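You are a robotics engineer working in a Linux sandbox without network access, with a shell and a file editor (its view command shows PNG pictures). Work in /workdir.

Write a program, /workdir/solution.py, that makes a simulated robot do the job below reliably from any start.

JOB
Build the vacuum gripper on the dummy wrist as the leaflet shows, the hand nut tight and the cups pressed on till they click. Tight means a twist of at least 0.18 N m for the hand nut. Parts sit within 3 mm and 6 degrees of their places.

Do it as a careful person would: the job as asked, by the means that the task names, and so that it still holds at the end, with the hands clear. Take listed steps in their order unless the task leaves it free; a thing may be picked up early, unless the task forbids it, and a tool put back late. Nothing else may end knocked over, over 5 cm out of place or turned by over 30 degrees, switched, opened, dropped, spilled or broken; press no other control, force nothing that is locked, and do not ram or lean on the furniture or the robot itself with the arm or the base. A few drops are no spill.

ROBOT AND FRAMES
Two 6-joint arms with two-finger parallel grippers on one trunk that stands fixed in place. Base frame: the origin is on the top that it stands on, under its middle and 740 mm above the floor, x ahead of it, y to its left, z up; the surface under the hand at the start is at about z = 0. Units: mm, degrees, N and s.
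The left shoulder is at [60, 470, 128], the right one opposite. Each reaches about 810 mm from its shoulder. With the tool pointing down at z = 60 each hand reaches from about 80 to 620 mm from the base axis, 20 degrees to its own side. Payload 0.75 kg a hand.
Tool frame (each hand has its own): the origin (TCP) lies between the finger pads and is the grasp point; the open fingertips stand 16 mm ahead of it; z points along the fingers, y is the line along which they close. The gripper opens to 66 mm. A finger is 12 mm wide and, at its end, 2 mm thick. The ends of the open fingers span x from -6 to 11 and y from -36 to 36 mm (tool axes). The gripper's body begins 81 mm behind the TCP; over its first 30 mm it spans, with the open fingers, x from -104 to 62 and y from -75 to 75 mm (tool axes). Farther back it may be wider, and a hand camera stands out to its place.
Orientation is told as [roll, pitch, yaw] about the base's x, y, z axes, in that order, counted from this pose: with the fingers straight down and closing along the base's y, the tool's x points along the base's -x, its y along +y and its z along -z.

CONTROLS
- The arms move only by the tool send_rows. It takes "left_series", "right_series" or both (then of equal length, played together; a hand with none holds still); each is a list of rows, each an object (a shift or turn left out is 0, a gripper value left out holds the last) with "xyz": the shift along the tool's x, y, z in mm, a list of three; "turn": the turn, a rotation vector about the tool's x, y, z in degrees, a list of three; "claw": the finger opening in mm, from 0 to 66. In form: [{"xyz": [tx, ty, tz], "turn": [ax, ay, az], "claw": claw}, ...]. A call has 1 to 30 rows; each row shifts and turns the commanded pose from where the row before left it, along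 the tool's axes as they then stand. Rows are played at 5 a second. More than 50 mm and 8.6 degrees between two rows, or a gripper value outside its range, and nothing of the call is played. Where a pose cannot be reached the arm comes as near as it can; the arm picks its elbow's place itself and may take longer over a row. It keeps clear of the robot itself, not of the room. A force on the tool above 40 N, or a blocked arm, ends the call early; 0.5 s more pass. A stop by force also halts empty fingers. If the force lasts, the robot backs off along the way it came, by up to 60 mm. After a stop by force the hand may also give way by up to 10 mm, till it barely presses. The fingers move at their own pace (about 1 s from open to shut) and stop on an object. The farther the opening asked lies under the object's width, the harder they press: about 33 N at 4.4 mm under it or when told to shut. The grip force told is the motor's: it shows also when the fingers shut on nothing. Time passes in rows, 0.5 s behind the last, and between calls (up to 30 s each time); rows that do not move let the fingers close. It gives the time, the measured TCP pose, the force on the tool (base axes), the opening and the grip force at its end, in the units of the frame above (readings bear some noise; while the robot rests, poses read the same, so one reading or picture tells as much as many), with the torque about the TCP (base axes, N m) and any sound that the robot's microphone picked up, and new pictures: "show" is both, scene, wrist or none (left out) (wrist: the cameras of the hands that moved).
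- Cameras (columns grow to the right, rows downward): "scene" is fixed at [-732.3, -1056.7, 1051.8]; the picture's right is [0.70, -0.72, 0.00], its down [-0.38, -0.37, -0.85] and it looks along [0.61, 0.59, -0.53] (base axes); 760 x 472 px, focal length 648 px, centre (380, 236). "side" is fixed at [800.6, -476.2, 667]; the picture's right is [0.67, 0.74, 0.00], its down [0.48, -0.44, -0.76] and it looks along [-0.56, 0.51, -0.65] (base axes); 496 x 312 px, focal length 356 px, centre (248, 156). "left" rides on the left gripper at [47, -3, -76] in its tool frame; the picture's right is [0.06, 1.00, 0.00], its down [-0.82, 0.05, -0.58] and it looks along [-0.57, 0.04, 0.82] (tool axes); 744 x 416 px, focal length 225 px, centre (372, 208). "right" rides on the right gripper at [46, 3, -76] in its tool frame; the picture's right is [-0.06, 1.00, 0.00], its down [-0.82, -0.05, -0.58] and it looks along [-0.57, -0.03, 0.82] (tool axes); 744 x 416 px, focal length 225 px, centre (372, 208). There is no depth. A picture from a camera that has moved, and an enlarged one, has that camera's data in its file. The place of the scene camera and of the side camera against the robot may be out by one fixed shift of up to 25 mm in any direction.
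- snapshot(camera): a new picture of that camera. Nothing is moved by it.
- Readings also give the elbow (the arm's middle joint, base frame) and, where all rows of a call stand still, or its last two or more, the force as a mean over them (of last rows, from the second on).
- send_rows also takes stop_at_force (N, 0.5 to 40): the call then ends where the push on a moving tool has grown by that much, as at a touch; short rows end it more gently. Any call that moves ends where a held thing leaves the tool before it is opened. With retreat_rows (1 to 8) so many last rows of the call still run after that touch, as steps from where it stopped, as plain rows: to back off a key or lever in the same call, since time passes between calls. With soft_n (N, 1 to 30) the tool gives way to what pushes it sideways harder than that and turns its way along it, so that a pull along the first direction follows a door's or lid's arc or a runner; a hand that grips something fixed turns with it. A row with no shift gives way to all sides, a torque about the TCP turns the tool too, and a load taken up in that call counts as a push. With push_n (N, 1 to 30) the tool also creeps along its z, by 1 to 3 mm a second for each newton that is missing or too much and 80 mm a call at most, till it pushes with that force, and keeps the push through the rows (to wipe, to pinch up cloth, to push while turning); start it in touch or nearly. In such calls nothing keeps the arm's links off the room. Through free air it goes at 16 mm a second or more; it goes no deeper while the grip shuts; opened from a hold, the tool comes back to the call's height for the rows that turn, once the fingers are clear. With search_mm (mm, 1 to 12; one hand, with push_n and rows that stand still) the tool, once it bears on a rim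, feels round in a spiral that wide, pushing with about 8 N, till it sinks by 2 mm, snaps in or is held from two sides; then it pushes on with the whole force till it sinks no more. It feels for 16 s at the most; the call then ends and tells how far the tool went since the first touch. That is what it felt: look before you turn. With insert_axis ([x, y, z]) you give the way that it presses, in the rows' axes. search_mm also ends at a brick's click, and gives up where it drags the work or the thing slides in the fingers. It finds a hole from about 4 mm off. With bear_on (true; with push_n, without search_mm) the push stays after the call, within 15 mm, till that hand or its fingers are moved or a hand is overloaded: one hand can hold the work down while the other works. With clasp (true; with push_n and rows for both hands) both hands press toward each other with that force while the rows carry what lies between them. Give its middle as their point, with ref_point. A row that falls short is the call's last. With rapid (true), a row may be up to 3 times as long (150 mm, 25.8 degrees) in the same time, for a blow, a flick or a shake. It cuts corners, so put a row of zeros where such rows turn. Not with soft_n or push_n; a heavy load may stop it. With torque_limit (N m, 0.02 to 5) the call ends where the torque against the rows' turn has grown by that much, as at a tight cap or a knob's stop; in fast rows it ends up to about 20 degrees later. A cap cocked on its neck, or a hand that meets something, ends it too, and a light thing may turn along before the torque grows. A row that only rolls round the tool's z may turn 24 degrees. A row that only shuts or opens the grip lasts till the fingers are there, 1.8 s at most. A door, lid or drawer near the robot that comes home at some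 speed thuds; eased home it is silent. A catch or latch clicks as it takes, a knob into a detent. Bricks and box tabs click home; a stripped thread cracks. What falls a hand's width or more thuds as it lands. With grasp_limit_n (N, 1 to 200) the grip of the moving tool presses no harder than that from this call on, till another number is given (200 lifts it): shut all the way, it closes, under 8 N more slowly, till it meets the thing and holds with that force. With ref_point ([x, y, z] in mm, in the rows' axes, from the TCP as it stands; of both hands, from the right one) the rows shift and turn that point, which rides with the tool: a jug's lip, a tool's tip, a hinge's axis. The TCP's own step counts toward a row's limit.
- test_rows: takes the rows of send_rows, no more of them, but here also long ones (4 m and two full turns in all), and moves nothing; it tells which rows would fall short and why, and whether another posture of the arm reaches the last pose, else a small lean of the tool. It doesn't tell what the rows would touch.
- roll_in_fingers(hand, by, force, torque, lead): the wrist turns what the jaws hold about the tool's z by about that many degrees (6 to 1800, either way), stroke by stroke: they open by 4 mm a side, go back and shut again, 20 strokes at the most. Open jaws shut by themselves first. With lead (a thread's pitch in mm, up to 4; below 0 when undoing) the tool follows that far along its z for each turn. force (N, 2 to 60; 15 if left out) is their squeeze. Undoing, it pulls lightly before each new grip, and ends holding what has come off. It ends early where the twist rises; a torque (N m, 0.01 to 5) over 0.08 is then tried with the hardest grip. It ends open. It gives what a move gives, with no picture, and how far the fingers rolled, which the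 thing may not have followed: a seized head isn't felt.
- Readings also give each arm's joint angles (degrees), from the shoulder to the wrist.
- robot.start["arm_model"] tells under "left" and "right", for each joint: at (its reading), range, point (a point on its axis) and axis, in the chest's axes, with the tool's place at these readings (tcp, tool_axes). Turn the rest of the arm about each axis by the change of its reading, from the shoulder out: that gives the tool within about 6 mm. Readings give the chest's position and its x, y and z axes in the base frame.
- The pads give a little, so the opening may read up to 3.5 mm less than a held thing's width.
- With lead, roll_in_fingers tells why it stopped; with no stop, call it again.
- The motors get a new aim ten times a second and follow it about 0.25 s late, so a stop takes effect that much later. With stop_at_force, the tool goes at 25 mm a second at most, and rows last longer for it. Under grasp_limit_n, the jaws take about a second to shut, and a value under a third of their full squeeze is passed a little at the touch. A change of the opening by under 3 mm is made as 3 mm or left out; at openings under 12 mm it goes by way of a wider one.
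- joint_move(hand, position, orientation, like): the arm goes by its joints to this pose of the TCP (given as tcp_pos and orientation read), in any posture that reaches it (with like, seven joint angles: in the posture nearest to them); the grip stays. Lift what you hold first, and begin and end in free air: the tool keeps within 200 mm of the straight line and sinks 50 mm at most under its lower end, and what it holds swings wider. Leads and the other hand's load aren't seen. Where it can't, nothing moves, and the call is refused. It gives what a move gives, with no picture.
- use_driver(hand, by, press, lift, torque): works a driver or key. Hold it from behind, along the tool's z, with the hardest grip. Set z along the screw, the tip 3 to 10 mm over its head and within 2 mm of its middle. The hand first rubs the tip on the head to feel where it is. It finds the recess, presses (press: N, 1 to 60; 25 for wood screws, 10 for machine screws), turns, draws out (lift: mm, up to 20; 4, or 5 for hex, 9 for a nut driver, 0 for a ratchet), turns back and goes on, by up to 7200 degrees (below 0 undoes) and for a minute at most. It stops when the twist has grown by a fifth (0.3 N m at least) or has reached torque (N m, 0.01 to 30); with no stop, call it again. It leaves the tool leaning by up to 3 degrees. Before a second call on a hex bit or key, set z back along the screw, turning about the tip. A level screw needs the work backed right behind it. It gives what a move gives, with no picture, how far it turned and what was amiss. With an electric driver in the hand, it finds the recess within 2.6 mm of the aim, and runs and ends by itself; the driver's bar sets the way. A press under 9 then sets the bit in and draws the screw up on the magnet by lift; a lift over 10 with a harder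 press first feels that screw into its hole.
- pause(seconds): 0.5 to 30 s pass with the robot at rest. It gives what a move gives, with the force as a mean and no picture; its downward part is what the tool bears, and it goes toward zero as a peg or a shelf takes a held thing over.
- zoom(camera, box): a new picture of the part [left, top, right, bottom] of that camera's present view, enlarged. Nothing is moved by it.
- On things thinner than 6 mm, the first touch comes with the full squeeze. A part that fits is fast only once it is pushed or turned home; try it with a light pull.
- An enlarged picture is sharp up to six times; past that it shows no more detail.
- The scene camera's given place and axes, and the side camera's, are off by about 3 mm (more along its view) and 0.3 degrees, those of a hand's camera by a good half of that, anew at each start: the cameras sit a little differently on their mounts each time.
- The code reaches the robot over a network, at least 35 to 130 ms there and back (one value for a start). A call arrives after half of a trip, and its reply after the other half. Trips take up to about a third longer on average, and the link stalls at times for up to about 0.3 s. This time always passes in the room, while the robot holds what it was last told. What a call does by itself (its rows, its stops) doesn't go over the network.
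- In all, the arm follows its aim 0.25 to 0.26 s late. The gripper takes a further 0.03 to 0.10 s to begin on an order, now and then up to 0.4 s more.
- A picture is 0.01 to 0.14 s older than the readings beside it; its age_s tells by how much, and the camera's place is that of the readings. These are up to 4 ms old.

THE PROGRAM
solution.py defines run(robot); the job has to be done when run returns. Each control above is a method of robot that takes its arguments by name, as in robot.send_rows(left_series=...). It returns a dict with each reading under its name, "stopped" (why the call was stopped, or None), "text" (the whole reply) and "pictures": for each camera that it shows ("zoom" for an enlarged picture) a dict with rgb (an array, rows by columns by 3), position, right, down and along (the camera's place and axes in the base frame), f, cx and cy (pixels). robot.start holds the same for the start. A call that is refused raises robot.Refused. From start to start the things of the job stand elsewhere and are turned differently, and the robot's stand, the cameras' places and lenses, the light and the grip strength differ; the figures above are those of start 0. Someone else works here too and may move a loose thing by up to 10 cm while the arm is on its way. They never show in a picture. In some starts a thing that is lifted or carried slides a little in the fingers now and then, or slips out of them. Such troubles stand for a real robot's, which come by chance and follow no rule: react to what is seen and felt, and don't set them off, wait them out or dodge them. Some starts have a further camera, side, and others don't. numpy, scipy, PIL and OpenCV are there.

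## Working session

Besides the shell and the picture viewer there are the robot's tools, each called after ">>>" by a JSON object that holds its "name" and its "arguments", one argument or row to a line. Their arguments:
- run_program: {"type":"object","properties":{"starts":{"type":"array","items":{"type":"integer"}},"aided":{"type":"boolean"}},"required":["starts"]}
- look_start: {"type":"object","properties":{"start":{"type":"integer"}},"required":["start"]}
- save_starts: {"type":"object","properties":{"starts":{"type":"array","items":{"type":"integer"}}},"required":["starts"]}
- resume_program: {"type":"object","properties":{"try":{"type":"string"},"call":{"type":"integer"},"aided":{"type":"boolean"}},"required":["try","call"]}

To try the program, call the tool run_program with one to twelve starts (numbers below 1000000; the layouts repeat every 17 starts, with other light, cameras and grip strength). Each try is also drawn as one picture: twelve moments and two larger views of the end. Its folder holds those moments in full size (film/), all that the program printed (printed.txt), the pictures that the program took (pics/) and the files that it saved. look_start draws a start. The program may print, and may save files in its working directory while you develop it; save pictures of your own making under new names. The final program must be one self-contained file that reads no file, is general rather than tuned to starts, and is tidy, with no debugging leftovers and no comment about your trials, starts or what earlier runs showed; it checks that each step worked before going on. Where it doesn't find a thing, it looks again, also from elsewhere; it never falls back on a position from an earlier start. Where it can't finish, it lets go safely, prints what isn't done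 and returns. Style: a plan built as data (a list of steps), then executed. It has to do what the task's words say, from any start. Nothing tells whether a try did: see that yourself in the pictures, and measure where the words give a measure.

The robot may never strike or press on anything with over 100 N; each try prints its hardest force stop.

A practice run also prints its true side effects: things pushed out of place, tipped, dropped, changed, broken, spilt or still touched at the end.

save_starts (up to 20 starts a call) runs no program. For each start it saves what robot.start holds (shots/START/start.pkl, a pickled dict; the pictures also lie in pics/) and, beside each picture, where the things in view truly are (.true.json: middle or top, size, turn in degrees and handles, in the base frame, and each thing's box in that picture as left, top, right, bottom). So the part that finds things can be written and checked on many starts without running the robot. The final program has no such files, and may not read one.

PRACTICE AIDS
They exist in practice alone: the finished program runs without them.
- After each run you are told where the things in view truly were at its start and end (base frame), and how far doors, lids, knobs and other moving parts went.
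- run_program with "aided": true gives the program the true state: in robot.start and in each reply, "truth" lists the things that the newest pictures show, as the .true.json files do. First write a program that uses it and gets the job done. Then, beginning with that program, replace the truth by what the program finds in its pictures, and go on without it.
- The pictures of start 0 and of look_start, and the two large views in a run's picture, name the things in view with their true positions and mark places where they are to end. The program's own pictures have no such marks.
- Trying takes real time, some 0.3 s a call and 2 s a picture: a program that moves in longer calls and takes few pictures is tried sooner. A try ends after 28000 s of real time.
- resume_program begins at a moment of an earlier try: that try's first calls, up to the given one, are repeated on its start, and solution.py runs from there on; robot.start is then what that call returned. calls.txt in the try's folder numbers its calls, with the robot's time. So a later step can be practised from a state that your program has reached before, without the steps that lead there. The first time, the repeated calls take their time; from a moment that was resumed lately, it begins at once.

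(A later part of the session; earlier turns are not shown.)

View /workdir/pics/a.png

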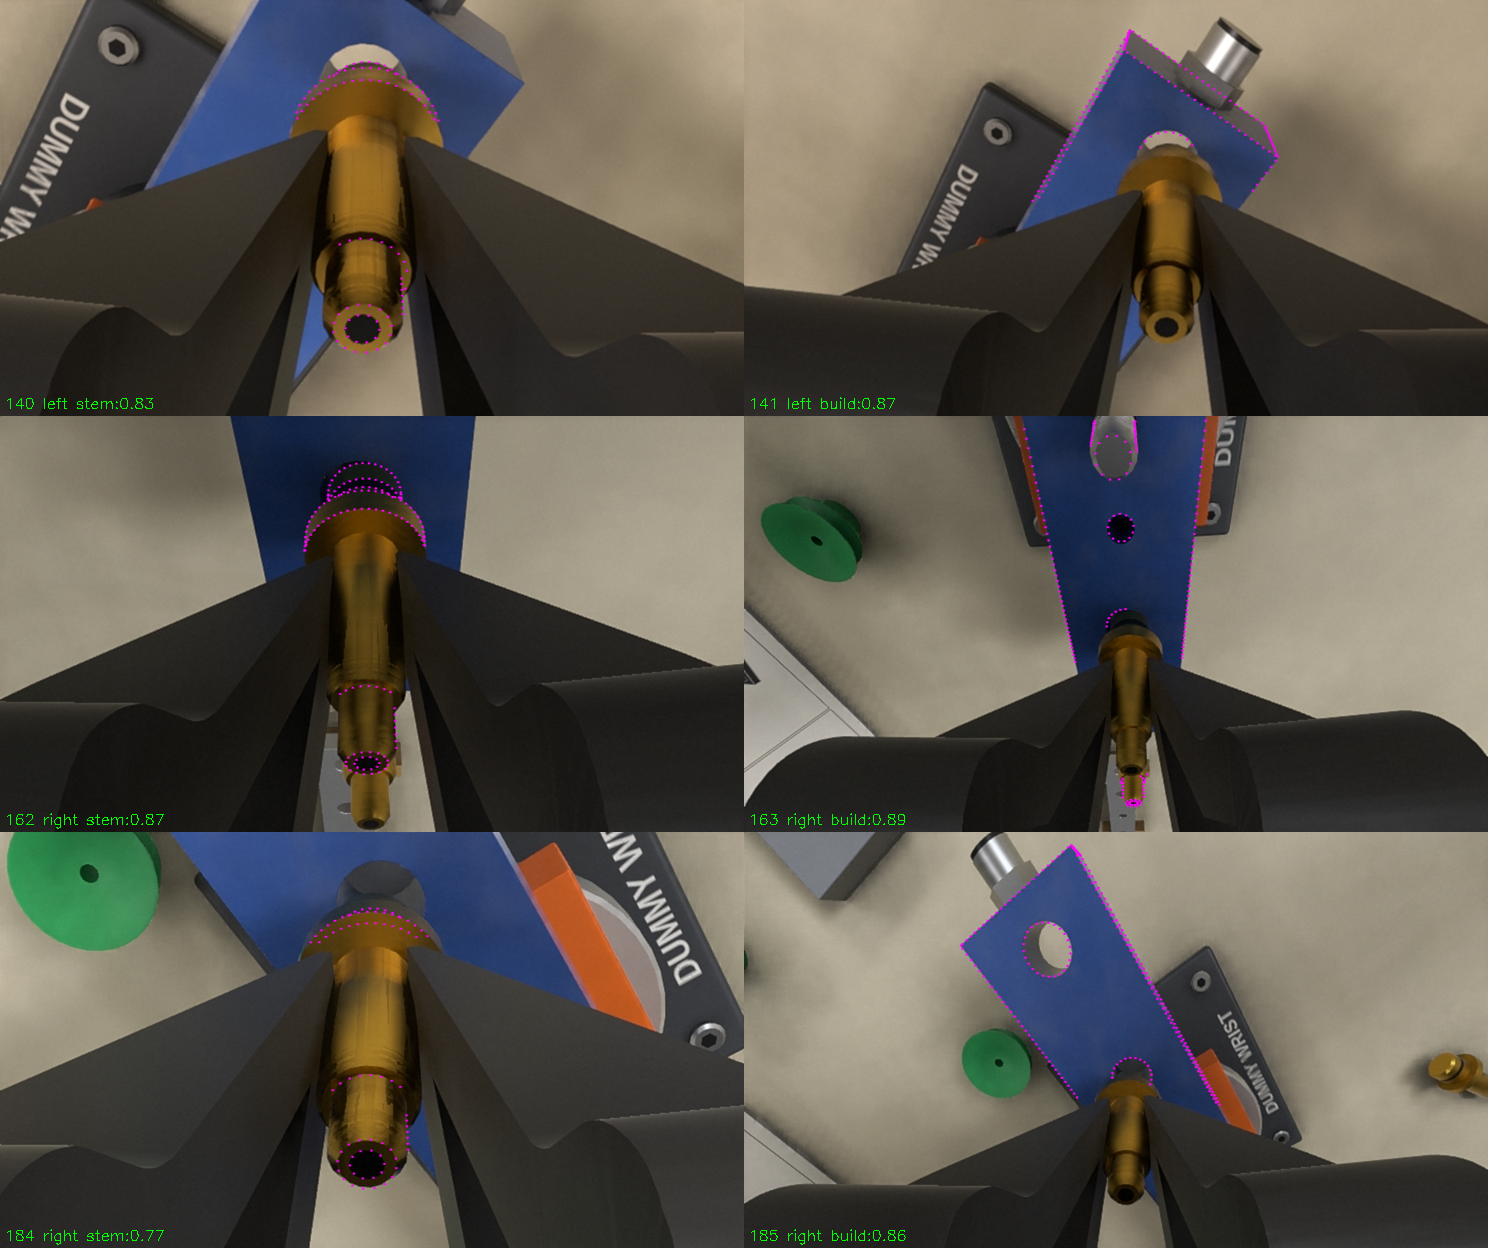

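```bash
cd /workdir; ls dev; wc -l dev/p[0-9]_*.py; cat dev/p1_geom.py dev/p2_vision.py
```

```text
build.sh
cal.py
dbg.py
k.py
lib.py
mont.py
p1_geom.py
p2_vision.py
p3_parts.py
p4_arm.py
p5_eyes.py
p6_job.py
plot.py
py
show.py
t1.py
t2.py
t3.py
x1.py
x2.py
x3.py
x4.py
x5.py
x6.py
x7.py
x8.py
x9.py
xa.py
  150 dev/p1_geom.py
  270 dev/p2_vision.py
  117 dev/p3_parts.py
  232 dev/p4_arm.py
   76 dev/p5_eyes.py
  434 dev/p6_job.py
 1279 total
import collections
import functools
import itertools
import math

import cv2
import numpy as np
from scipy.spatial import ConvexHull, cKDTree
from scipy.spatial.transform import Rotation

# ---------------------------------------------------------------- poses (4 x 4, mm)

UP = np.array([0.0, 0.0, 1.0])
TOOL_DOWN = np.diag([-1.0, 1.0, -1.0])


def unit(v):
    return np.asarray(v, float) / max(np.linalg.norm(v), 1e-12)


def pose(rot=None, at=(0, 0, 0)):
    T = np.eye(4)
    if rot is not None:
        T[:3, :3] = rot
    T[:3, 3] = at
    return T


def shift(x=0.0, y=0.0, z=0.0):
    return pose(None, (x, y, z))


def rotation(vector_deg):
    return cv2.Rodrigues(np.radians(np.asarray(vector_deg, float)))[0]


def turn(x=0.0, y=0.0, z=0.0):
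    return pose(rotation((x, y, z)))


def rotvec(rot):
    return Rotation.from_matrix(rot[:3, :3]).as_rotvec(degrees=True)


def inv(T):
    return pose(T[:3, :3].T, -T[:3, :3].T @ T[:3, 3])


def apply(T, points):
    return np.asarray(points, float) @ T[:3, :3].T + T[:3, 3]


def standing(x, y, yaw=0.0, z=0.0):
    return shift(x, y, z) @ turn(z=yaw)


def yaw_of(T):
    return math.degrees(math.atan2(T[1, 0], T[0, 0]))


def angle_between(a, b):
    return math.degrees(math.atan2(np.linalg.norm(np.cross(a, b)), np.dot(a, b)))


def swing(a, b):
    """The smallest rotation that takes direction a to direction b."""
    axis = np.cross(a, b)
    if np.linalg.norm(axis) < 1e-9:
        axis = np.cross(a, (1, 0, 0) if abs(unit(a)[0]) < 0.9 else (0, 1, 0))
    return rotation(unit(axis) * angle_between(a, b))


def wrap(deg, period=360.0):
    return (deg + period / 2) % period - period / 2


def blend(A, B, s):
    rot = A[:3, :3] @ rotation(s * rotvec(A[:3, :3].T @ B[:3, :3]))
    return pose(rot, (1 - s) * A[:3, 3] + s * B[:3, 3])


def twist(T):
    """A small motion as three shifts and three turns."""
    return np.r_[T[:3, 3], rotvec(T)]


def slopes(function, x, step=0.01):
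    """The derivatives of a vector function at x, a column for each input."""
    here = function(x)
    return np.array([function(x + step * e) - here for e in np.eye(len(x))]).T / step


def apart(A, B):
    """Distance (mm) and angle (degrees) between two poses."""
    return (float(np.linalg.norm(A[:3, 3] - B[:3, 3])),
            float(np.linalg.norm(rotvec(A[:3, :3].T @ B[:3, :3]))))


# ---------------------------------------------------------------- arm kinematics

SHOULDER = {"left": np.array([60.0, 470.0, 128.0]), "right": np.array([60.0, -470.0, 128.0])}
UPPER_ARM, ELBOW_BEND, FOREARM, TOOL_LENGTH = 305.85, 11.22, 300.0, 199.8
JOINT_RANGE = np.array([[-170, 170], [-100, 66], [24, 172], [-170, 170], [8, 122], [-170, 170]], float)


def rot_y(deg):
    c, s = math.cos(math.radians(deg)), math.sin(math.radians(deg))
    return np.array([[c, 0, s], [0, 1, 0], [-s, 0, c]])


def rot_z(deg):
    c, s = math.cos(math.radians(deg)), math.sin(math.radians(deg))
    return np.array([[c, -s, 0], [s, c, 0], [0, 0, 1]])


def links(side, q):
    """Elbow, wrist centre and tool pose at the joint angles q."""
    waist = rot_z(q[0])
    elbow = SHOULDER[side] + waist @ rot_y(q[1] + ELBOW_BEND)[:, 2] * UPPER_ARM
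    fore = waist @ rot_y(q[1] + q[2])
    wrist = elbow + fore[:, 2] * FOREARM
    rot = fore @ rot_z(q[3]) @ rot_y(q[4]) @ rot_z(q[5])
    return elbow, wrist, pose(rot, wrist + rot[:, 2] * TOOL_LENGTH)


def forward(side, q):
    return links(side, q)[2]


def inverse(side, T):
    """Joint angles (elbow up, wrist bent forward) for a tool pose, or None."""
    x, y, z = T[:3, 3] - T[:3, 2] * TOOL_LENGTH - SHOULDER[side]
    out = math.hypot(x, y)
    cosine = (out * out + z * z - UPPER_ARM ** 2 - FOREARM ** 2) / (2 * UPPER_ARM * FOREARM)
    if abs(cosine) >= 1:
        return None
    bend = math.acos(cosine)
    lean = math.atan2(out, z) - math.atan2(FOREARM * math.sin(bend), UPPER_ARM + FOREARM * cosine)
    q = [math.degrees(math.atan2(y, x)), math.degrees(lean) - ELBOW_BEND, math.degrees(bend) + ELBOW_BEND]
    W = (rot_z(q[0]) @ rot_y(q[1] + q[2])).T @ T[:3, :3]
    wrist = [math.atan2(W[1, 2], W[0, 2]), math.acos(min(1.0, max(-1.0, W[2, 2]))), math.atan2(W[2, 1], -W[2, 0])]
    return np.array(q + [math.degrees(a) for a in wrist])


def posture(side, T, slack=0.0):
    """Joint angles for a tool pose, if they keep clear of the joints' ends and of a straight arm."""
    q = inverse(side, T)
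    if q is None or (q < JOINT_RANGE[:, 0] + slack).any() or (q > JOINT_RANGE[:, 1] - slack).any():
        return None
    return q


# ---------------------------------------------------------------- shapes

class Shape:
    """A part as boxes and upright cone sections, with the edges that a camera sees on it."""

    def __init__(self, middle=0.0, step=2.0, coarse=1.0):
        self.middle, self.step, self.coarse = middle, step, coarse
        self.boxes, self.cones, self.hulls, self.lines, self.rings, self.limbs = [], [], [], [], [], []

    def box(self, length, width, z0, z1, x=0.0, y=0.0, edges=True, foot=True):
        lo, hi = np.array([x - length / 2, y - width / 2, z0]), np.array([x + length / 2, y + width / 2, z1])
        self.boxes.append((lo, hi))
        corners = [np.where(k, hi, lo) for k in itertools.product((0, 1), repeat=3)]
        for a, b in itertools.combinations(corners, 2):
            if edges and np.count_nonzero(a != b) == 1 and (foot or max(a[2], b[2]) > z0):
                self.lines.append((a, b))
        return self

    def cone(self, z0, z1, r0, r1=None, x=0.0, y=0.0, rims=(1, 1), limbs=True):
        r1 = r0 if r1 is None else r1
        self.cones.append((x, y, z0, z1, r0, r1))
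        if limbs:
            self.limbs.append(self.cones[-1])
        self.rings += [(x, y, z, r) for z, r, on in ((z0, r0, rims[0]), (z1, r1, rims[1])) if on]
        return self

    def ring(self, z, r, x=0.0, y=0.0):
        self.rings.append((x, y, z, r))
        return self

    def hull(self, corners):
        self.hulls.append(np.unique(ConvexHull(corners).equations.round(6), axis=0))
        return self

    def add(self, other, x=0.0, z=0.0):
        self.boxes += [(lo + (x, 0, z), hi + (x, 0, z)) for lo, hi in other.boxes]
        self.lines += [(a + (x, 0, z), b + (x, 0, z)) for a, b in other.lines]
        self.rings += [tuple(np.add(ring, (x, 0, z, 0))) for ring in other.rings]
        self.cones += [tuple(np.add(cone, (x, 0, z, z, 0, 0))) for cone in other.cones]
        self.limbs += [tuple(np.add(cone, (x, 0, z, z, 0, 0))) for cone in other.limbs]
        return self

    def cloud(self):
        """Points all over the surface."""
        gap, points = 2.5 * self.step + 1, []
        for lo, hi in self.boxes:
            ticks = [np.linspace(a, b, math.ceil((b - a) / gap) + 1) for a, b in zip(lo, hi)]
            grid = np.stack(np.meshgrid(*ticks), -1).reshape(-1, 3)
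            points.append(grid[((grid == lo) | (grid == hi)).any(1)])
        for x, y, z0, z1, r0, r1 in self.cones:
            a = np.linspace(0, 2 * math.pi, max(8, round(2 * math.pi * max(r0, r1) / gap)), endpoint=False)
            for s in np.linspace(0, 1, math.ceil((z1 - z0) / gap) + 1):
                r = r0 + s * (r1 - r0)
                points.append(np.c_[x + r * np.cos(a), y + r * np.sin(a), np.full(len(a), z0 + s * (z1 - z0))])
        return np.vstack(points)

    def distance(self, points):
        """About how far the nearest of the points is from the shape; negative inside."""
        gaps = [np.maximum(lo - points, points - hi).max(1) for lo, hi in self.boxes]
        gaps += [(points @ planes[:, :3].T + planes[:, 3]).max(1) for planes in self.hulls]
        for x, y, z0, z1, r0, r1 in self.cones:
            beside = np.hypot(points[:, 0] - x, points[:, 1] - y) - max(r0, r1)
            gaps.append(np.maximum(beside, np.maximum(z0 - points[:, 2], points[:, 2] - z1)))
        return float(np.min(gaps, initial=1000.0))

    def outline(self, eye, step):
        """Points on the edges and limbs as seen from eye, and the edges' directions there."""
        lines = list(self.lines)
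        for x, y, z0, z1, r0, r1 in self.limbs:
            slope = (r1 - r0) / (z1 - z0)
            cosine = (r0 + slope * (eye[2] - z0)) / max(math.hypot(eye[0] - x, eye[1] - y), 1e-6)
            for side in (-1, 1) if abs(cosine) < 1 else ():
                a = math.atan2(eye[1] - y, eye[0] - x) + side * math.acos(cosine)
                lines.append(tuple(np.array([x + r * math.cos(a), y + r * math.sin(a), z])
                                   for z, r in ((z0, r0), (z1, r1))))
        points, tangents = [], []
        for a, b in lines:
            n = max(1, round(math.dist(a, b) / step))
            points.append(a + (b - a) * ((np.arange(n) + 0.5) / n)[:, None])
            tangents.append(np.tile(unit(b - a), (n, 1)))
        for x, y, z, r in self.rings:
            n = max(10, round(2 * math.pi * r / step))
            a = (np.arange(n) + 0.5) * 2 * math.pi / n
            points.append(np.c_[x + r * np.cos(a), y + r * np.sin(a), np.full(n, z)])
            tangents.append(np.c_[-np.sin(a), np.cos(a), np.zeros(n)])
        return np.vstack(points), np.vstack(tangents)

    def hides(self, points, eye, grow=-0.12):
        """Whether the line of sight from eye to each point passes through the shape."""
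        ray = eye - points
        ray = np.where(np.abs(ray) < 1e-9, 1e-9, ray)
        hit = np.zeros(len(points), bool)
        for lo, hi in self.boxes:
            a, b = (lo - grow - points) / ray, (hi + grow - points) / ray
            hit |= np.maximum(np.minimum(a, b).max(1), 0) < np.minimum(np.maximum(a, b).min(1), 1)
        for planes in self.hulls:
            rate = ray @ planes[:, :3].T + 1e-12
            t = (grow - points @ planes[:, :3].T - planes[:, 3]) / rate
            hit |= np.where(rate < 0, t, 0).max(1, initial=0) < np.where(rate > 0, t, 1).min(1, initial=1)
        for x, y, z0, z1, r0, r1 in self.cones:
            a, b = (z0 - grow - points[:, 2]) / ray[:, 2], (z1 + grow - points[:, 2]) / ray[:, 2]
            t0, t1 = np.maximum(np.minimum(a, b), 0), np.minimum(np.maximum(a, b), 1)
            slope = (r1 - r0) / (z1 - z0)
            dx, dy = points[:, 0] - x, points[:, 1] - y
            r, dr = r0 + grow * math.hypot(1, slope) + slope * (points[:, 2] - z0), slope * ray[:, 2]
            A = ray[:, 0] ** 2 + ray[:, 1] ** 2 - dr ** 2
            B = dx * ray[:, 0] + dy * ray[:, 1] - r * dr
            C = dx ** 2 + dy ** 2 - r ** 2
            vertex = np.clip(-B / np.where(np.abs(A) < 1e-9, 1e-9, A), t0, np.maximum(t0, t1))
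            hit |= (t0 < t1) & (np.min([(A * t + 2 * B) * t + C for t in (t0, t1, vertex)], axis=0) < 0)
        return hit


# ---------------------------------------------------------------- pictures

class View:
    """A picture with its camera; T is the camera's pose as the robot reads it."""

    def __init__(self, picture):
        self.rgb = np.ascontiguousarray(picture["rgb"], np.uint8)
        self.h, self.w = self.rgb.shape[:2]
        self.f, self.centre = picture["f"], np.array([picture["cx"], picture["cy"]]) - 0.5
        u, _, vt = np.linalg.svd(np.array([picture[k] for k in ("right", "down", "along")], float).T)
        self.T = pose(u @ vt, picture["position"])
        self.smooth = cv2.GaussianBlur(self.rgb.astype(np.float32), (0, 0), 0.8)
        r, g, b = np.moveaxis(np.log(self.smooth + 30.0), 2, 0)
        self.tone = np.dstack([(r + g + b) / 3, 1.3 * (r - g), 1.3 * (g - b)])

    def project(self, points):
        """Pixels of points given in the camera's frame."""
        return self.centre + self.f * points[..., :2] / np.maximum(points[..., 2:], 1.0)

    def rays(self, pixels):
        flat = (np.asarray(pixels, float) - self.centre) / self.f
        return np.concatenate([flat, np.ones(flat.shape[:-1] + (1,))], axis=-1)

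    def inside(self, pixels, margin=2):
        return ((pixels >= margin) & (pixels <= (self.w - 1 - margin, self.h - 1 - margin))).all(-1)

    def sample(self, image, pixels):
        grid = pixels.astype(np.float32)
        return cv2.remap(image, grid[..., 0], grid[..., 1], cv2.INTER_LINEAR, borderMode=cv2.BORDER_REPLICATE)

    def nearest_edges(self, pixels, normals, reach):
        """Offset along each normal to the likeliest edge within reach, and that edge's contrast."""
        step = max(0.7, reach / 14)
        s = np.arange(-math.ceil(reach / step) - 2, math.ceil(reach / step) + 3) * step
        across = pixels[:, None] + s[None, :, None] * normals[:, None]
        along = (normals[:, ::-1] * (1, -1))[:, None] * 1.5
        rises = []
        for image in (self.tone, self.smooth):
            profile = sum(self.sample(image, across + k * along) for k in (-1, 0, 1)) / 3
            rises.append(np.linalg.norm(profile[:, 2:] - profile[:, :-2], axis=2) / (2 * step))
        contrast, s = rises[0][:, 1:-1], s[2:-2]
        before, here, after = rises[1][:, :-2], rises[1][:, 1:-1], rises[1][:, 2:]
        merit = np.where((here >= before) & (here > after), np.minimum(contrast, 0.05 + 0.3 * contrast), 0)
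        pick = np.arange(len(pixels)), (merit * np.exp(-(s / reach) ** 2 * 1.2)).argmax(1)
        a, b, c = before[pick], here[pick], after[pick]
        fine = np.clip(0.5 * (a - c) / np.minimum(a - 2 * b + c, -1e-9), -0.5, 0.5)
        return s[pick[1]] + fine * step, np.where(merit[pick] > 0, contrast[pick], 0)


# ---------------------------------------------------------------- fitting shapes to pictures

def seen_edges(view, shape, X, others, step):
    """A shape's visible edge points in the base frame, with their pixels and normals in the picture."""
    eye = view.T[:3, 3]
    own_eye = apply(inv(X), eye)
    local, tangents = shape.outline(own_eye, step)
    points = apply(X, local)
    to_camera = inv(view.T)
    near = apply(to_camera, points)
    keep = (near[:, 2] > 15) & view.inside(view.project(near), 3)
    keep[keep] = ~shape.hides(local[keep], own_eye)
    for other, Y in others:
        back = inv(Y)
        keep[keep] = ~other.hides(apply(back, points[keep]), apply(back, eye), 0.5)
    pixels = view.project(near[keep])
    ahead = view.project(near[keep] + 0.1 * tangents[keep] @ (to_camera @ X)[:3, :3].T) - pixels
    normals = ahead[:, ::-1] * (-1, 1) / np.maximum(np.linalg.norm(ahead, axis=1, keepdims=True), 1e-9)
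    return points[keep], pixels, normals


def edge_equations(view, shape, X, others, frame, reach):
    """For each edge point: how its pixel moves with the pose (in frame), its offset (mm) and contrast."""
    points, pixels, normals = seen_edges(view, shape, X, others, shape.step)
    if len(points) == 0:
        return np.zeros((0, 6)), np.zeros(0), np.zeros(0)
    near = apply(inv(view.T), points)
    scale = view.f / np.median(near[:, 2])
    offset, contrast = view.nearest_edges(pixels, normals, max(reach * scale, 2.0))
    by_near = np.c_[normals, -(normals * near[:, :2]).sum(1) / near[:, 2]] * (view.f / near[:, 2:] / scale)
    by_shift = by_near @ (view.T[:3, :3].T @ frame[:3, :3])
    by_turn = np.cross(apply(inv(frame), points), by_shift) * (math.pi / 180)
    return np.c_[by_shift, by_turn], offset / scale, contrast


class Fit:
    """A fitted pose, the share of its edge points that lie on edges of the picture, and its uncertainty."""

    def __init__(self, X, support=0.0, count=0, covariance=None):
        self.X, self.support, self.count, self.covariance = X, support, count, covariance
        self.score = support * count / (count + 15)


def refine(views, shape, X, spread, others=(), frame=None, reaches=(4, 3, 2, 1.4, 1, 0.7, 0.5), prior=None):
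    """Move the shape till its edges lie on the pictures' edges.

    spread: how far (3 x mm, 3 x degrees, in frame) it may be from the prior pose, X if none is given.
    """
    prior = X if prior is None else prior
    frame = prior @ shift(z=shape.middle) if frame is None else frame
    stiffness = np.diag(1.0 / np.square(np.asarray(spread, float)))
    grain = max(np.linalg.norm(X[:3, 3] - v.T[:3, 3]) / v.f for v in views)
    for reach in np.multiply(reaches, max(shape.coarse, 1.0)):
        J, offset, contrast = (np.concatenate(a) for a in
                               zip(*(edge_equations(v, shape, X, others, frame, reach) for v in views)))
        if len(offset) < 10:
            return Fit(X)
        so_far = twist(inv(frame) @ X @ inv(prior) @ frame)
        trust = np.clip((contrast - 0.006) / 0.03, 0, 1) * min(1.0, 60 / len(offset))
        change = np.zeros(6)
        for width in np.maximum(reach * np.array([1, 0.6, 0.35, 0.25, 0.2]), 0.6 * grain):
            weight = trust / (1 + ((offset - J @ change) / width) ** 2) ** 2 / width ** 2
            normal = J.T @ (J * weight[:, None]) + stiffness
            change = np.linalg.solve(normal, J.T @ (weight * offset) - stiffness @ so_far)
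        X = frame @ pose(rotation(change[3:]), change[:3]) @ inv(frame) @ X
    on_edge = (np.abs(offset - J @ change) < max(0.3, 1.0 * grain)) & (contrast > 0.008)
    return Fit(X, float(on_edge.mean()), len(offset), np.linalg.inv(normal))


def align(view, shape, guesses, reach, others=(), keep=3):
    """Slide each guessed pose over the picture by up to reach (mm); the best matches, best first."""
    eye = view.T[:3, 3]
    depth = max(apply(inv(view.T), apply(guesses[0], (0, 0, shape.middle)))[2], 40.0)
    shrink = min(1.0, depth / view.f / shape.coarse)
    tone = cv2.resize(view.tone, None, fx=shrink, fy=shrink, interpolation=cv2.INTER_AREA)
    gx, gy = cv2.Sobel(tone, cv2.CV_32F, 1, 0, scale=0.125), cv2.Sobel(tone, cv2.CV_32F, 0, 1, scale=0.125)
    xx, xy, yy = (gx * gx).sum(2), (gx * gy).sum(2), (gy * gy).sum(2)
    size = np.sqrt(xx + yy) + 1e-6
    R = max(1, math.ceil(reach * view.f * shrink / depth))
    maps = []
    for a in np.arange(12) * math.pi / 12:
        agree = ((xx - yy) * math.cos(2 * a) + 2 * xy * math.sin(2 * a)) / size ** 2
        strength = np.clip(2 * agree - 1, 0, 1) * size ** 2 / (size ** 2 + 0.03 ** 2)
        maps.append(np.pad(cv2.GaussianBlur(strength.astype(np.float32), (0, 0), 1.0), R + 1))
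    found = []
    for X in guesses:
        _, pixels, normals = seen_edges(view, shape, X, others, 1.5 * shape.step)
        bins = np.round(np.arctan2(normals[:, 1], normals[:, 0]) * 12 / math.pi).astype(int) % 12
        score = np.zeros((2 * R + 1, 2 * R + 1), np.float32)
        for (u, v), b in zip(np.round((pixels + 0.5) * shrink + 0.5).astype(int), bins):
            score += maps[b][v:v + 2 * R + 1, u:u + 2 * R + 1]
        middle = apply(inv(view.T), apply(X, (0, 0, shape.middle)))
        for _ in range(2):
            v, u = np.unravel_index(score.argmax(), score.shape)
            to = view.rays(view.project(middle) + (np.array([u, v]) - R) / shrink)
            about_eye = pose(view.T[:3, :3] @ swing(middle, to) @ view.T[:3, :3].T)
            found.append((float(score[v, u]) / (len(pixels) + 15), shift(*eye) @ about_eye @ shift(*-eye) @ X))
            score[max(v - 4, 0):v + 5, max(u - 4, 0):u + 5] = 0
    return [X for _, X in sorted(found, key=lambda f: -f[0])[:keep]]


def locate(view, shape, guesses, reach, spread, others=(), keep=3):
    """The best fit of the shape near any of the guessed poses."""
    fits = [refine([view], shape, X, spread, others) for X in align(view, shape, guesses, reach, others, keep)]
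    return max(fits, key=lambda f: f.score)
```

```bash
cd /workdir; cat dev/p3_parts.py dev/p4_arm.py
```

```text
# ---------------------------------------------------------------- the parts and the hand

SOCKETS = (87.0, 47.0, -47.0, -87.0)
STUD = Shape().cone(42, 98.5, 3.9, rims=(0, 0)).cone(98.5, 100, 3.9, 2.96, rims=(0, 1), limbs=False)


def wrist_shape():
    s = Shape(25, 2.5).box(109.75, 89.72, 0, 7.7, foot=False).cone(7.7, 33, 25.1, rims=(0, 0)).cone(33, 42, 31.5)
    s.add(STUD)
    for x in (-1, 1):
        s.cone(42, 67.5, 3, x=19 * x, rims=(0, 0)).cone(67.5, 69, 3, 1.95, x=19 * x, rims=(0, 1), limbs=False)
        s.ring(10.6, 4, 45.2 * x, 35.1).ring(10.6, 4, 45.2 * x, -35.1)
    return s


def drilled_bar(length, width, height, holes, step=2.5):
    s = Shape(height / 2, step).box(length, width, 0, height)
    for x, r in holes:
        for at in {x, -x}:
            s.ring(height, r, at)
    return s


def stem_shape():
    s = Shape(25, 1.0, 0.5).cone(0, 11.34, 5.91, rims=(1, 0)).ring(4.03, 5.91).ring(6.13, 5.91)
    s.cone(11.34, 15.46, 9).cone(15.46, 41, 5, rims=(0, 0)).cone(41, 42.68, 5, 4.07, rims=(0, 1), limbs=False)
    return s.cone(42.68, 49.5, 3.49, rims=(0, 0)).cone(49.5, 51, 3.49, 2.48, rims=(0, 1), limbs=False).ring(51, 1.44)


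def nut_shape():
    s = Shape(9, 1.2, 0.6).cone(0, 6.2, 7.75, rims=(1, 0)).cone(6.2, 17.6, 14)
    return s.cone(17.6, 18, 14, 4.26, rims=(0, 1), limbs=False)


def cup_shape():
    s = Shape(12, 1.2, 0.6).cone(0, 8, 7.8, rims=(1, 0)).cone(8, 13, 7.8, 13.45, rims=(0, 1))
    return s.cone(13, 18, 13.45, 8, rims=(0, 0), limbs=False).cone(18, 24, 8, 15, rims=(0, 1), limbs=False)


def leaflet_shape():
    """The leaning sheet with its printed grid; the origin is under the middle of its lower edge."""
    def at(y, up):
        return apply(shift(z=4) @ turn(y=28), (0, y, up))

    s = Shape(100, 8.0, 3.0)
    s.lines += [(at(y, 0), at(y, 297)) for y in (-210, 210)] + [(at(-210, up), at(210, up)) for up in (0, 297)]
    s.lines += [(at(y, 8), at(y, 269)) for y in (-67, 67)] + [(at(-201, up), at(201, up)) for up in (95, 182, 269)]
    s.hull([corner for y in (-212, 212) for corner in (at(y, -2) + (0.5, 0, 0), at(y, 299) + (0.5, 0, 0), (190, y, 0))])
    s.cloud = np.array([at(y, up) for y in range(-210, 211, 15) for up in range(0, 301, 15)]
                       + [(x, y, z) for x in range(20, 191, 17) for y in (-210, 210) for z in range(0, x, 17)])
    return s


FINGERTIP, PAD_MIDDLE = 15.5, 2.5
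FINGER = ((FINGERTIP, -3, 9, 2), (-5, -11, 13, 8), (-25, -19, 20, 14), (-47, -28, 28, 19), (-75, -21, 21, 19))


@functools.lru_cache(maxsize=None)
def hand_shape(gap):
    """The gripper in its tool frame: two fingers, rail, camera, bracket and wrist."""
    s = Shape(step=6.0)
    for side in (-1, 1):
        s.hull([(x, side * (gap / 2 + y), z) for z, x0, x1, thick in FINGER for x in (x0, x1) for y in (0, thick)])
    return s


BODY = (Shape(step=6.0).box(44, 152, -98, -74).box(42, 22, -96, -71, x=42).box(78, 48, -136, -92, x=-79)
        .box(76, 70, -235, -86, x=-3))
LEAFLET = leaflet_shape()
POLE = Shape(step=5.0).cone(0, 120, 48).cone(120, 450, 25, x=-15)


class Kind:
    """A kind of thing: its looks, how it is gripped, and the heights at which it first touches and sits."""

    def __init__(self, name, shape, colour, level=0.0, width=0.0, grip=(0, 0), seat=0.0, entry=0.0, pad=PAD_MIDDLE):
        self.name, self.shape, self.colour, self.level = name, shape, colour, level
        self.width, (self.grip_z, self.grip_depth), self.pad = width, grip, pad
        self.seat, self.entry = seat, entry
        self.round, self.opening = not shape.boxes, min(width + 14, 66)
        self.size = np.ptp(shape.cloud, axis=0)

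    def grip(self, lean):
        """The tool's pose in the part's frame, its fingers leaning by that angle."""
        depth = self.grip_depth - 5 * abs(math.tan(math.radians(lean))) * (self.grip_depth < 6)
        return shift(z=self.grip_z) @ turn(y=-lean) @ pose(TOOL_DOWN) @ shift(-self.pad, 0, depth - FINGERTIP)


WRIST = Kind("dummy wrist", wrist_shape(), "grey")
HOLDER = Kind("stem holder", drilled_bar(170, 40, 17, ((20, 6.5), (60, 6.5))), "grey")
ADAPTER = Kind("adapter", drilled_bar(58, 49.9, 15.8, ((0, 4.46), (19, 3.47)), 2.0), "orange",
               width=50, grip=(10, 6.5), seat=42, entry=100)
MANIFOLD = Kind("manifold", drilled_bar(200, 36, 21.9, ((0, 4.14), (19, 3.1), (47, 6.04), (87, 6.04))), "blue",
                width=36, grip=(13, 9), seat=58, entry=100)
STEM = Kind("stem", stem_shape(), "brass", width=10, grip=(31, 11), seat=68.6, entry=80)
STRIP = Kind("strip", drilled_bar(200, 26, 8, ((0, 4.4), (47, 5.5), (87, 5.5))), "grey", level=14,
             width=26, grip=(5, 5.9), seat=84.1, entry=119.6)
NUT = Kind("nut", nut_shape(), "red", width=28, grip=(12, 7), seat=92.1, entry=100, pad=0.0)
CUP = Kind("cup", cup_shape(), "green", width=30, grip=(17, 8), seat=111.5, entry=119.6)


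class Thing:
    def __init__(self, kind, X):
        self.kind, self.X = kind, X

    @property
    def middle(self):
        return apply(self.X, (0, 0, self.kind.shape.middle))

    @property
    def cloud(self):
        return apply(self.X, self.kind.shape.cloud)


KINDS = (ADAPTER, MANIFOLD, STEM, STRIP, NUT, CUP, HOLDER)


# ---------------------------------------------------------------- where the hands truly are

class Reckoning:
    """A Kalman filter for what the readings miss, with the dummy wrist as its landmark.

    For each arm: lasting joint offsets, offsets that go with the posture, and the camera's shift on its mount.
    """

    LASTING = (1.5, 1.5, 1.5, 4.0, 3.0, 3.0)
    PASSING = (0.15, 0.25, 0.25, 0.3, 0.3, 0.2)
    FIRST = {"left": 0, "right": 15}

    def __init__(self):
        self.x = np.zeros(33)
        self.P = np.diag(np.square(2 * (self.LASTING + self.PASSING + (1.2, 1.2, 1.2)) + (100.0, 100.0, 30.0)))
        self.last = {}

    def offsets(self, side, x=None):
        own = (self.x if x is None else x)[self.FIRST[side]:]
        return own[:6] + own[6:12]

    def mount_shift(self, side, x=None):
        return shift(*(self.x if x is None else x)[self.FIRST[side] + 12:][:3])

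    def camera(self, arm, q, x=None):
        return forward(arm.side, q + self.offsets(arm.side, x)) @ self.mount_shift(arm.side, x) @ arm.mount

    def wrist(self, x=None):
        return standing(*(self.x if x is None else x)[30:])

    def observe(self, arm, view, shape, fit, level=None):
        """Learn from the fitted wrist, or from a part that stands upright at that level; False if it cannot be."""
        passing = np.arange(6, 12) + self.FIRST[arm.side]
        travel = np.linalg.norm((view.q - self.last.get(arm.side, view.q)) * (1, 1, 1, 1, 1, 0.3))
        fade, noise = np.ones(33), np.zeros(33)
        fade[passing] = math.exp(-0.01 - travel / 80)
        noise[passing] = (1 - fade[passing] ** 2) * np.square(self.PASSING)
        noise[30:] = 0.01
        start, P = self.x * fade, self.P * np.outer(fade, fade) + np.diag(noise)

        middle = shift(z=shape.middle)
        seen = inv(view.T) @ fit.X @ middle
        upright = standing(fit.X[0, 3], fit.X[1, 3], yaw_of(fit.X), level or 0.0)
        rows = np.arange(6) if level is None else np.arange(2, 5)

        def misfit(x):
            expected = self.wrist(x) if level is None else upright
            return twist(inv(expected @ middle) @ self.camera(arm, view.q, x) @ seen)[rows]

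        sight = np.r_[0.003 * inv(seen)[:3, 3], 0, 0, 0]
        R = (3 * fit.covariance + np.outer(sight, sight) + np.diag([0.01] * 3 + [0.01] * 3))[np.ix_(rows, rows)]
        x = start
        for _ in range(3):
            H = slopes(misfit, x)
            surprise = H @ (x - start) - misfit(x)
            spread = np.linalg.inv(H @ P @ H.T + R)
            x = start + P @ H.T @ spread @ surprise
        self.chi = surprise @ spread @ surprise
        if self.chi > 100:
            return False
        self.x, self.P, self.last[arm.side] = x, P - P @ H.T @ spread @ H @ P, view.q
        view.T = self.camera(arm, view.q)
        fit.X = view.T @ seen @ inv(middle)
        return True


# ---------------------------------------------------------------- moving an arm

class Trouble(Exception):
    """A step did not go as planned."""


class Arm:
    """One arm: keeps track of its command and makes up for the friction of its joints."""

    def __init__(self, robot, side, reckoning):
        self.robot, self.side, self.reckoning = robot, side, reckoning
        # how far a reading stays off the command while its joint turns forward, and backward
        self.lag = np.array([[-0.17, 0.15, 0.17, -0.15, 0.0, -0.2], [0.15, 1.8, 0.9, 0.15, 0.15, 0.15]])
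        self.held, self.in_hand = None, None
        self.take(robot.start)
        self.aim = self.q - self.lag.mean(0)
        self.picture = robot.start["pictures"][side]
        self.mount = inv(forward(side, self.q)) @ View(self.picture).T
        self.lens = {key: self.picture[key] for key in ("f", "cx", "cy")}
        self.size = np.array(self.picture["rgb"].shape[1::-1], float)

    def take(self, reply):
        self.reply, side = reply, self.side
        rot = Rotation.from_euler("xyz", reply[side + "_orientation"], degrees=True).as_matrix()
        self.q = inverse(side, pose(rot @ TOOL_DOWN, reply[side + "_tcp_pos"]))
        self.gap = reply[side + "_finger_gap"]
        self.force = np.array(reply[side + "_contact_force"])
        return reply

    @property
    def T(self):
        return forward(self.side, self.q + self.reckoning.offsets(self.side))

    @property
    def lens_pose(self):
        """The camera in the tool frame."""
        return self.reckoning.mount_shift(self.side) @ self.mount

    def hand(self):
        """The fingers as something that hides things from the camera."""
        return hand_shape(round(self.gap)), self.T

    def reading_for(self, T):
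        q = inverse(self.side, T)
        if q is None:
            raise Trouble("a pose is out of reach")
        return q - self.reckoning.offsets(self.side)

    def rows(self, aims, pace):
        rows, q = [], self.aim
        for aim in aims:
            n = max(1, math.ceil(np.abs(aim - q).max() / (7.0 * pace)))
            while True:
                poses = [forward(self.side, q + (aim - q) * k / n) for k in range(n + 1)]
                steps = [twist(inv(a) @ b) for a, b in zip(poses, poses[1:])]
                if all(np.linalg.norm(s[:3]) < 45 * pace and np.linalg.norm(s[3:]) < 8.2 * pace for s in steps):
                    break
                n += 1
            rows += [{"xyz": s[:3].tolist(), "turn": s[3:].tolist()} for s in steps]
            q = aim
        return rows

    def send(self, rows, **options):
        return self.take(self.robot.send_rows(**{self.side + "_series": rows}, **options))

    def command(self, aims, pace=1.0, **options):
        """Play these joint commands one after the other."""
        rows = self.rows(aims, pace)
        self.aim = aims[-1]
        for k in range(0, len(rows), 30):
            if self.send(rows[k:k + 30], **options)["stopped"]:
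                self.aim = self.q - self.lag.mean(0)
                raise Trouble("the move was stopped: " + str(self.reply["stopped"]))

    def follow(self, readings, pace=1.0, free=True, **options):
        """Take the joints through these readings, leading each by its friction."""
        aims, q, lag, way = [], self.q, self.q - self.aim, np.zeros(6)
        for goal in readings:
            moving = np.abs(goal - q) > 0.02
            way = np.where(moving, np.sign(goal - q), way)
            ahead = np.where(way > 0, self.lag[0], np.where(way < 0, self.lag[1], lag))
            if np.abs(ahead - lag).max() > 0.3:
                aims.append(q - (0.8 * ahead + 0.2 * lag))
            q, lag = np.where(moving, goal, q), ahead
            aims.append(q - lag)
        before = self.q
        self.command(aims, pace, **options)
        if free:
            for j in np.flatnonzero((self.q - before) * way > 0.04):
                miss = np.clip(self.q[j] - q[j], -0.4, 0.4)
                self.lag[:, j] += miss * np.where((way[j] > 0, way[j] < 0), 0.6, 0.2)

    def line(self, goal, step=12.0, start=None):
        """Readings along the straight line to a pose."""
        start = self.T if start is None else start
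        distance, angle = apart(start, goal)
        n = max(1, math.ceil(max(distance, 5 * angle) / step))
        return [self.reading_for(blend(start, goal, k / n)) for k in range(1, n + 1)]

    def slide(self, goal, step=12.0, **options):
        self.follow(self.line(goal, step), **options)

    def settle(self, goal, frame, within, tries=8):
        """Nudge the tool till frame, which rides on it, is where goal puts it; the wrist does the fine part."""
        within = np.asarray(within, float)

        def miss(q):
            tool = forward(self.side, q + self.reckoning.offsets(self.side))
            return twist(inv(goal @ frame) @ tool @ frame) / within

        for _ in range(tries):
            off = miss(self.q)
            if np.abs(off).max() < 1:
                return True
            J = slopes(miss, self.q)
            for joints in ([3, 4, 5], [1, 3, 4, 5], [0, 3, 4, 5], [0, 1, 3, 4, 5], [1, 2, 3, 4, 5], list(range(6))):
                change = np.zeros(6)
                change[joints] = np.linalg.lstsq(J[:, joints], -off, rcond=None)[0]
                if np.abs(off + J @ change).max() < 0.7:
                    break
            self.follow([self.q + change / 2, self.q + change])
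        return np.abs(miss(self.q)).max() < 1

    def feel(self, rows, **options):
        """A call in which the tool presses straight down and finds its own way."""
        reply = self.send(rows, insert_axis=(self.T[:3, :3].T @ -UP).tolist(), **options)
        self.aim = self.q.copy()
        return reply

    def relax(self):
        """Stop pushing, and stay."""
        self.command([self.q - self.lag.mean(0)])

    def resume_command(self):
        """Give the arm a known command again, in free air."""
        self.aim = self.q - self.lag.mean(0)
        T = forward(self.side, self.aim)
        angles = Rotation.from_matrix(T[:3, :3] @ TOOL_DOWN).as_euler("xyz", degrees=True)
        self.take(self.robot.joint_move(hand=self.side, position=T[:3, 3].tolist(), orientation=angles.tolist()))

    def claw(self, gap, **options):
        self.send([{"claw": float(np.clip(gap, 0, 66))}], **options)

    def look(self, points=None, margin=8.0):
        """A picture, enlarged on these points (base frame) if any are given."""
        low, high = np.zeros(2), self.size
        if points is not None:
            near = apply(inv(self.T @ self.lens_pose), points)
            near = near[near[:, 2] > 20]
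            if len(near):
                pixels = (self.lens["cx"], self.lens["cy"]) + self.lens["f"] * near[:, :2] / near[:, 2:]
                rim = margin * self.lens["f"] / np.median(near[:, 2])
                low, high = np.clip(pixels.min(0) - rim, 0, self.size), np.clip(pixels.max(0) + rim, 0, self.size)
        size = self.size * max(((high - low) / self.size).max(), 1 / 6)
        if size[0] > 0.85 * self.size[0]:
            picture = self.robot.snapshot(camera=self.side)["pictures"][self.side]
        else:
            corner = np.clip((low + high - size) / 2, 0, self.size - size)
            picture = self.robot.zoom(camera=self.side, box=[*corner.tolist(), *(corner + size).tolist()])
            picture = picture["pictures"]["zoom"]
        view = View(picture)
        view.q = self.q = inverse(self.side, view.T @ inv(self.mount))
        view.T = self.reckoning.camera(self, view.q)
        return view
```

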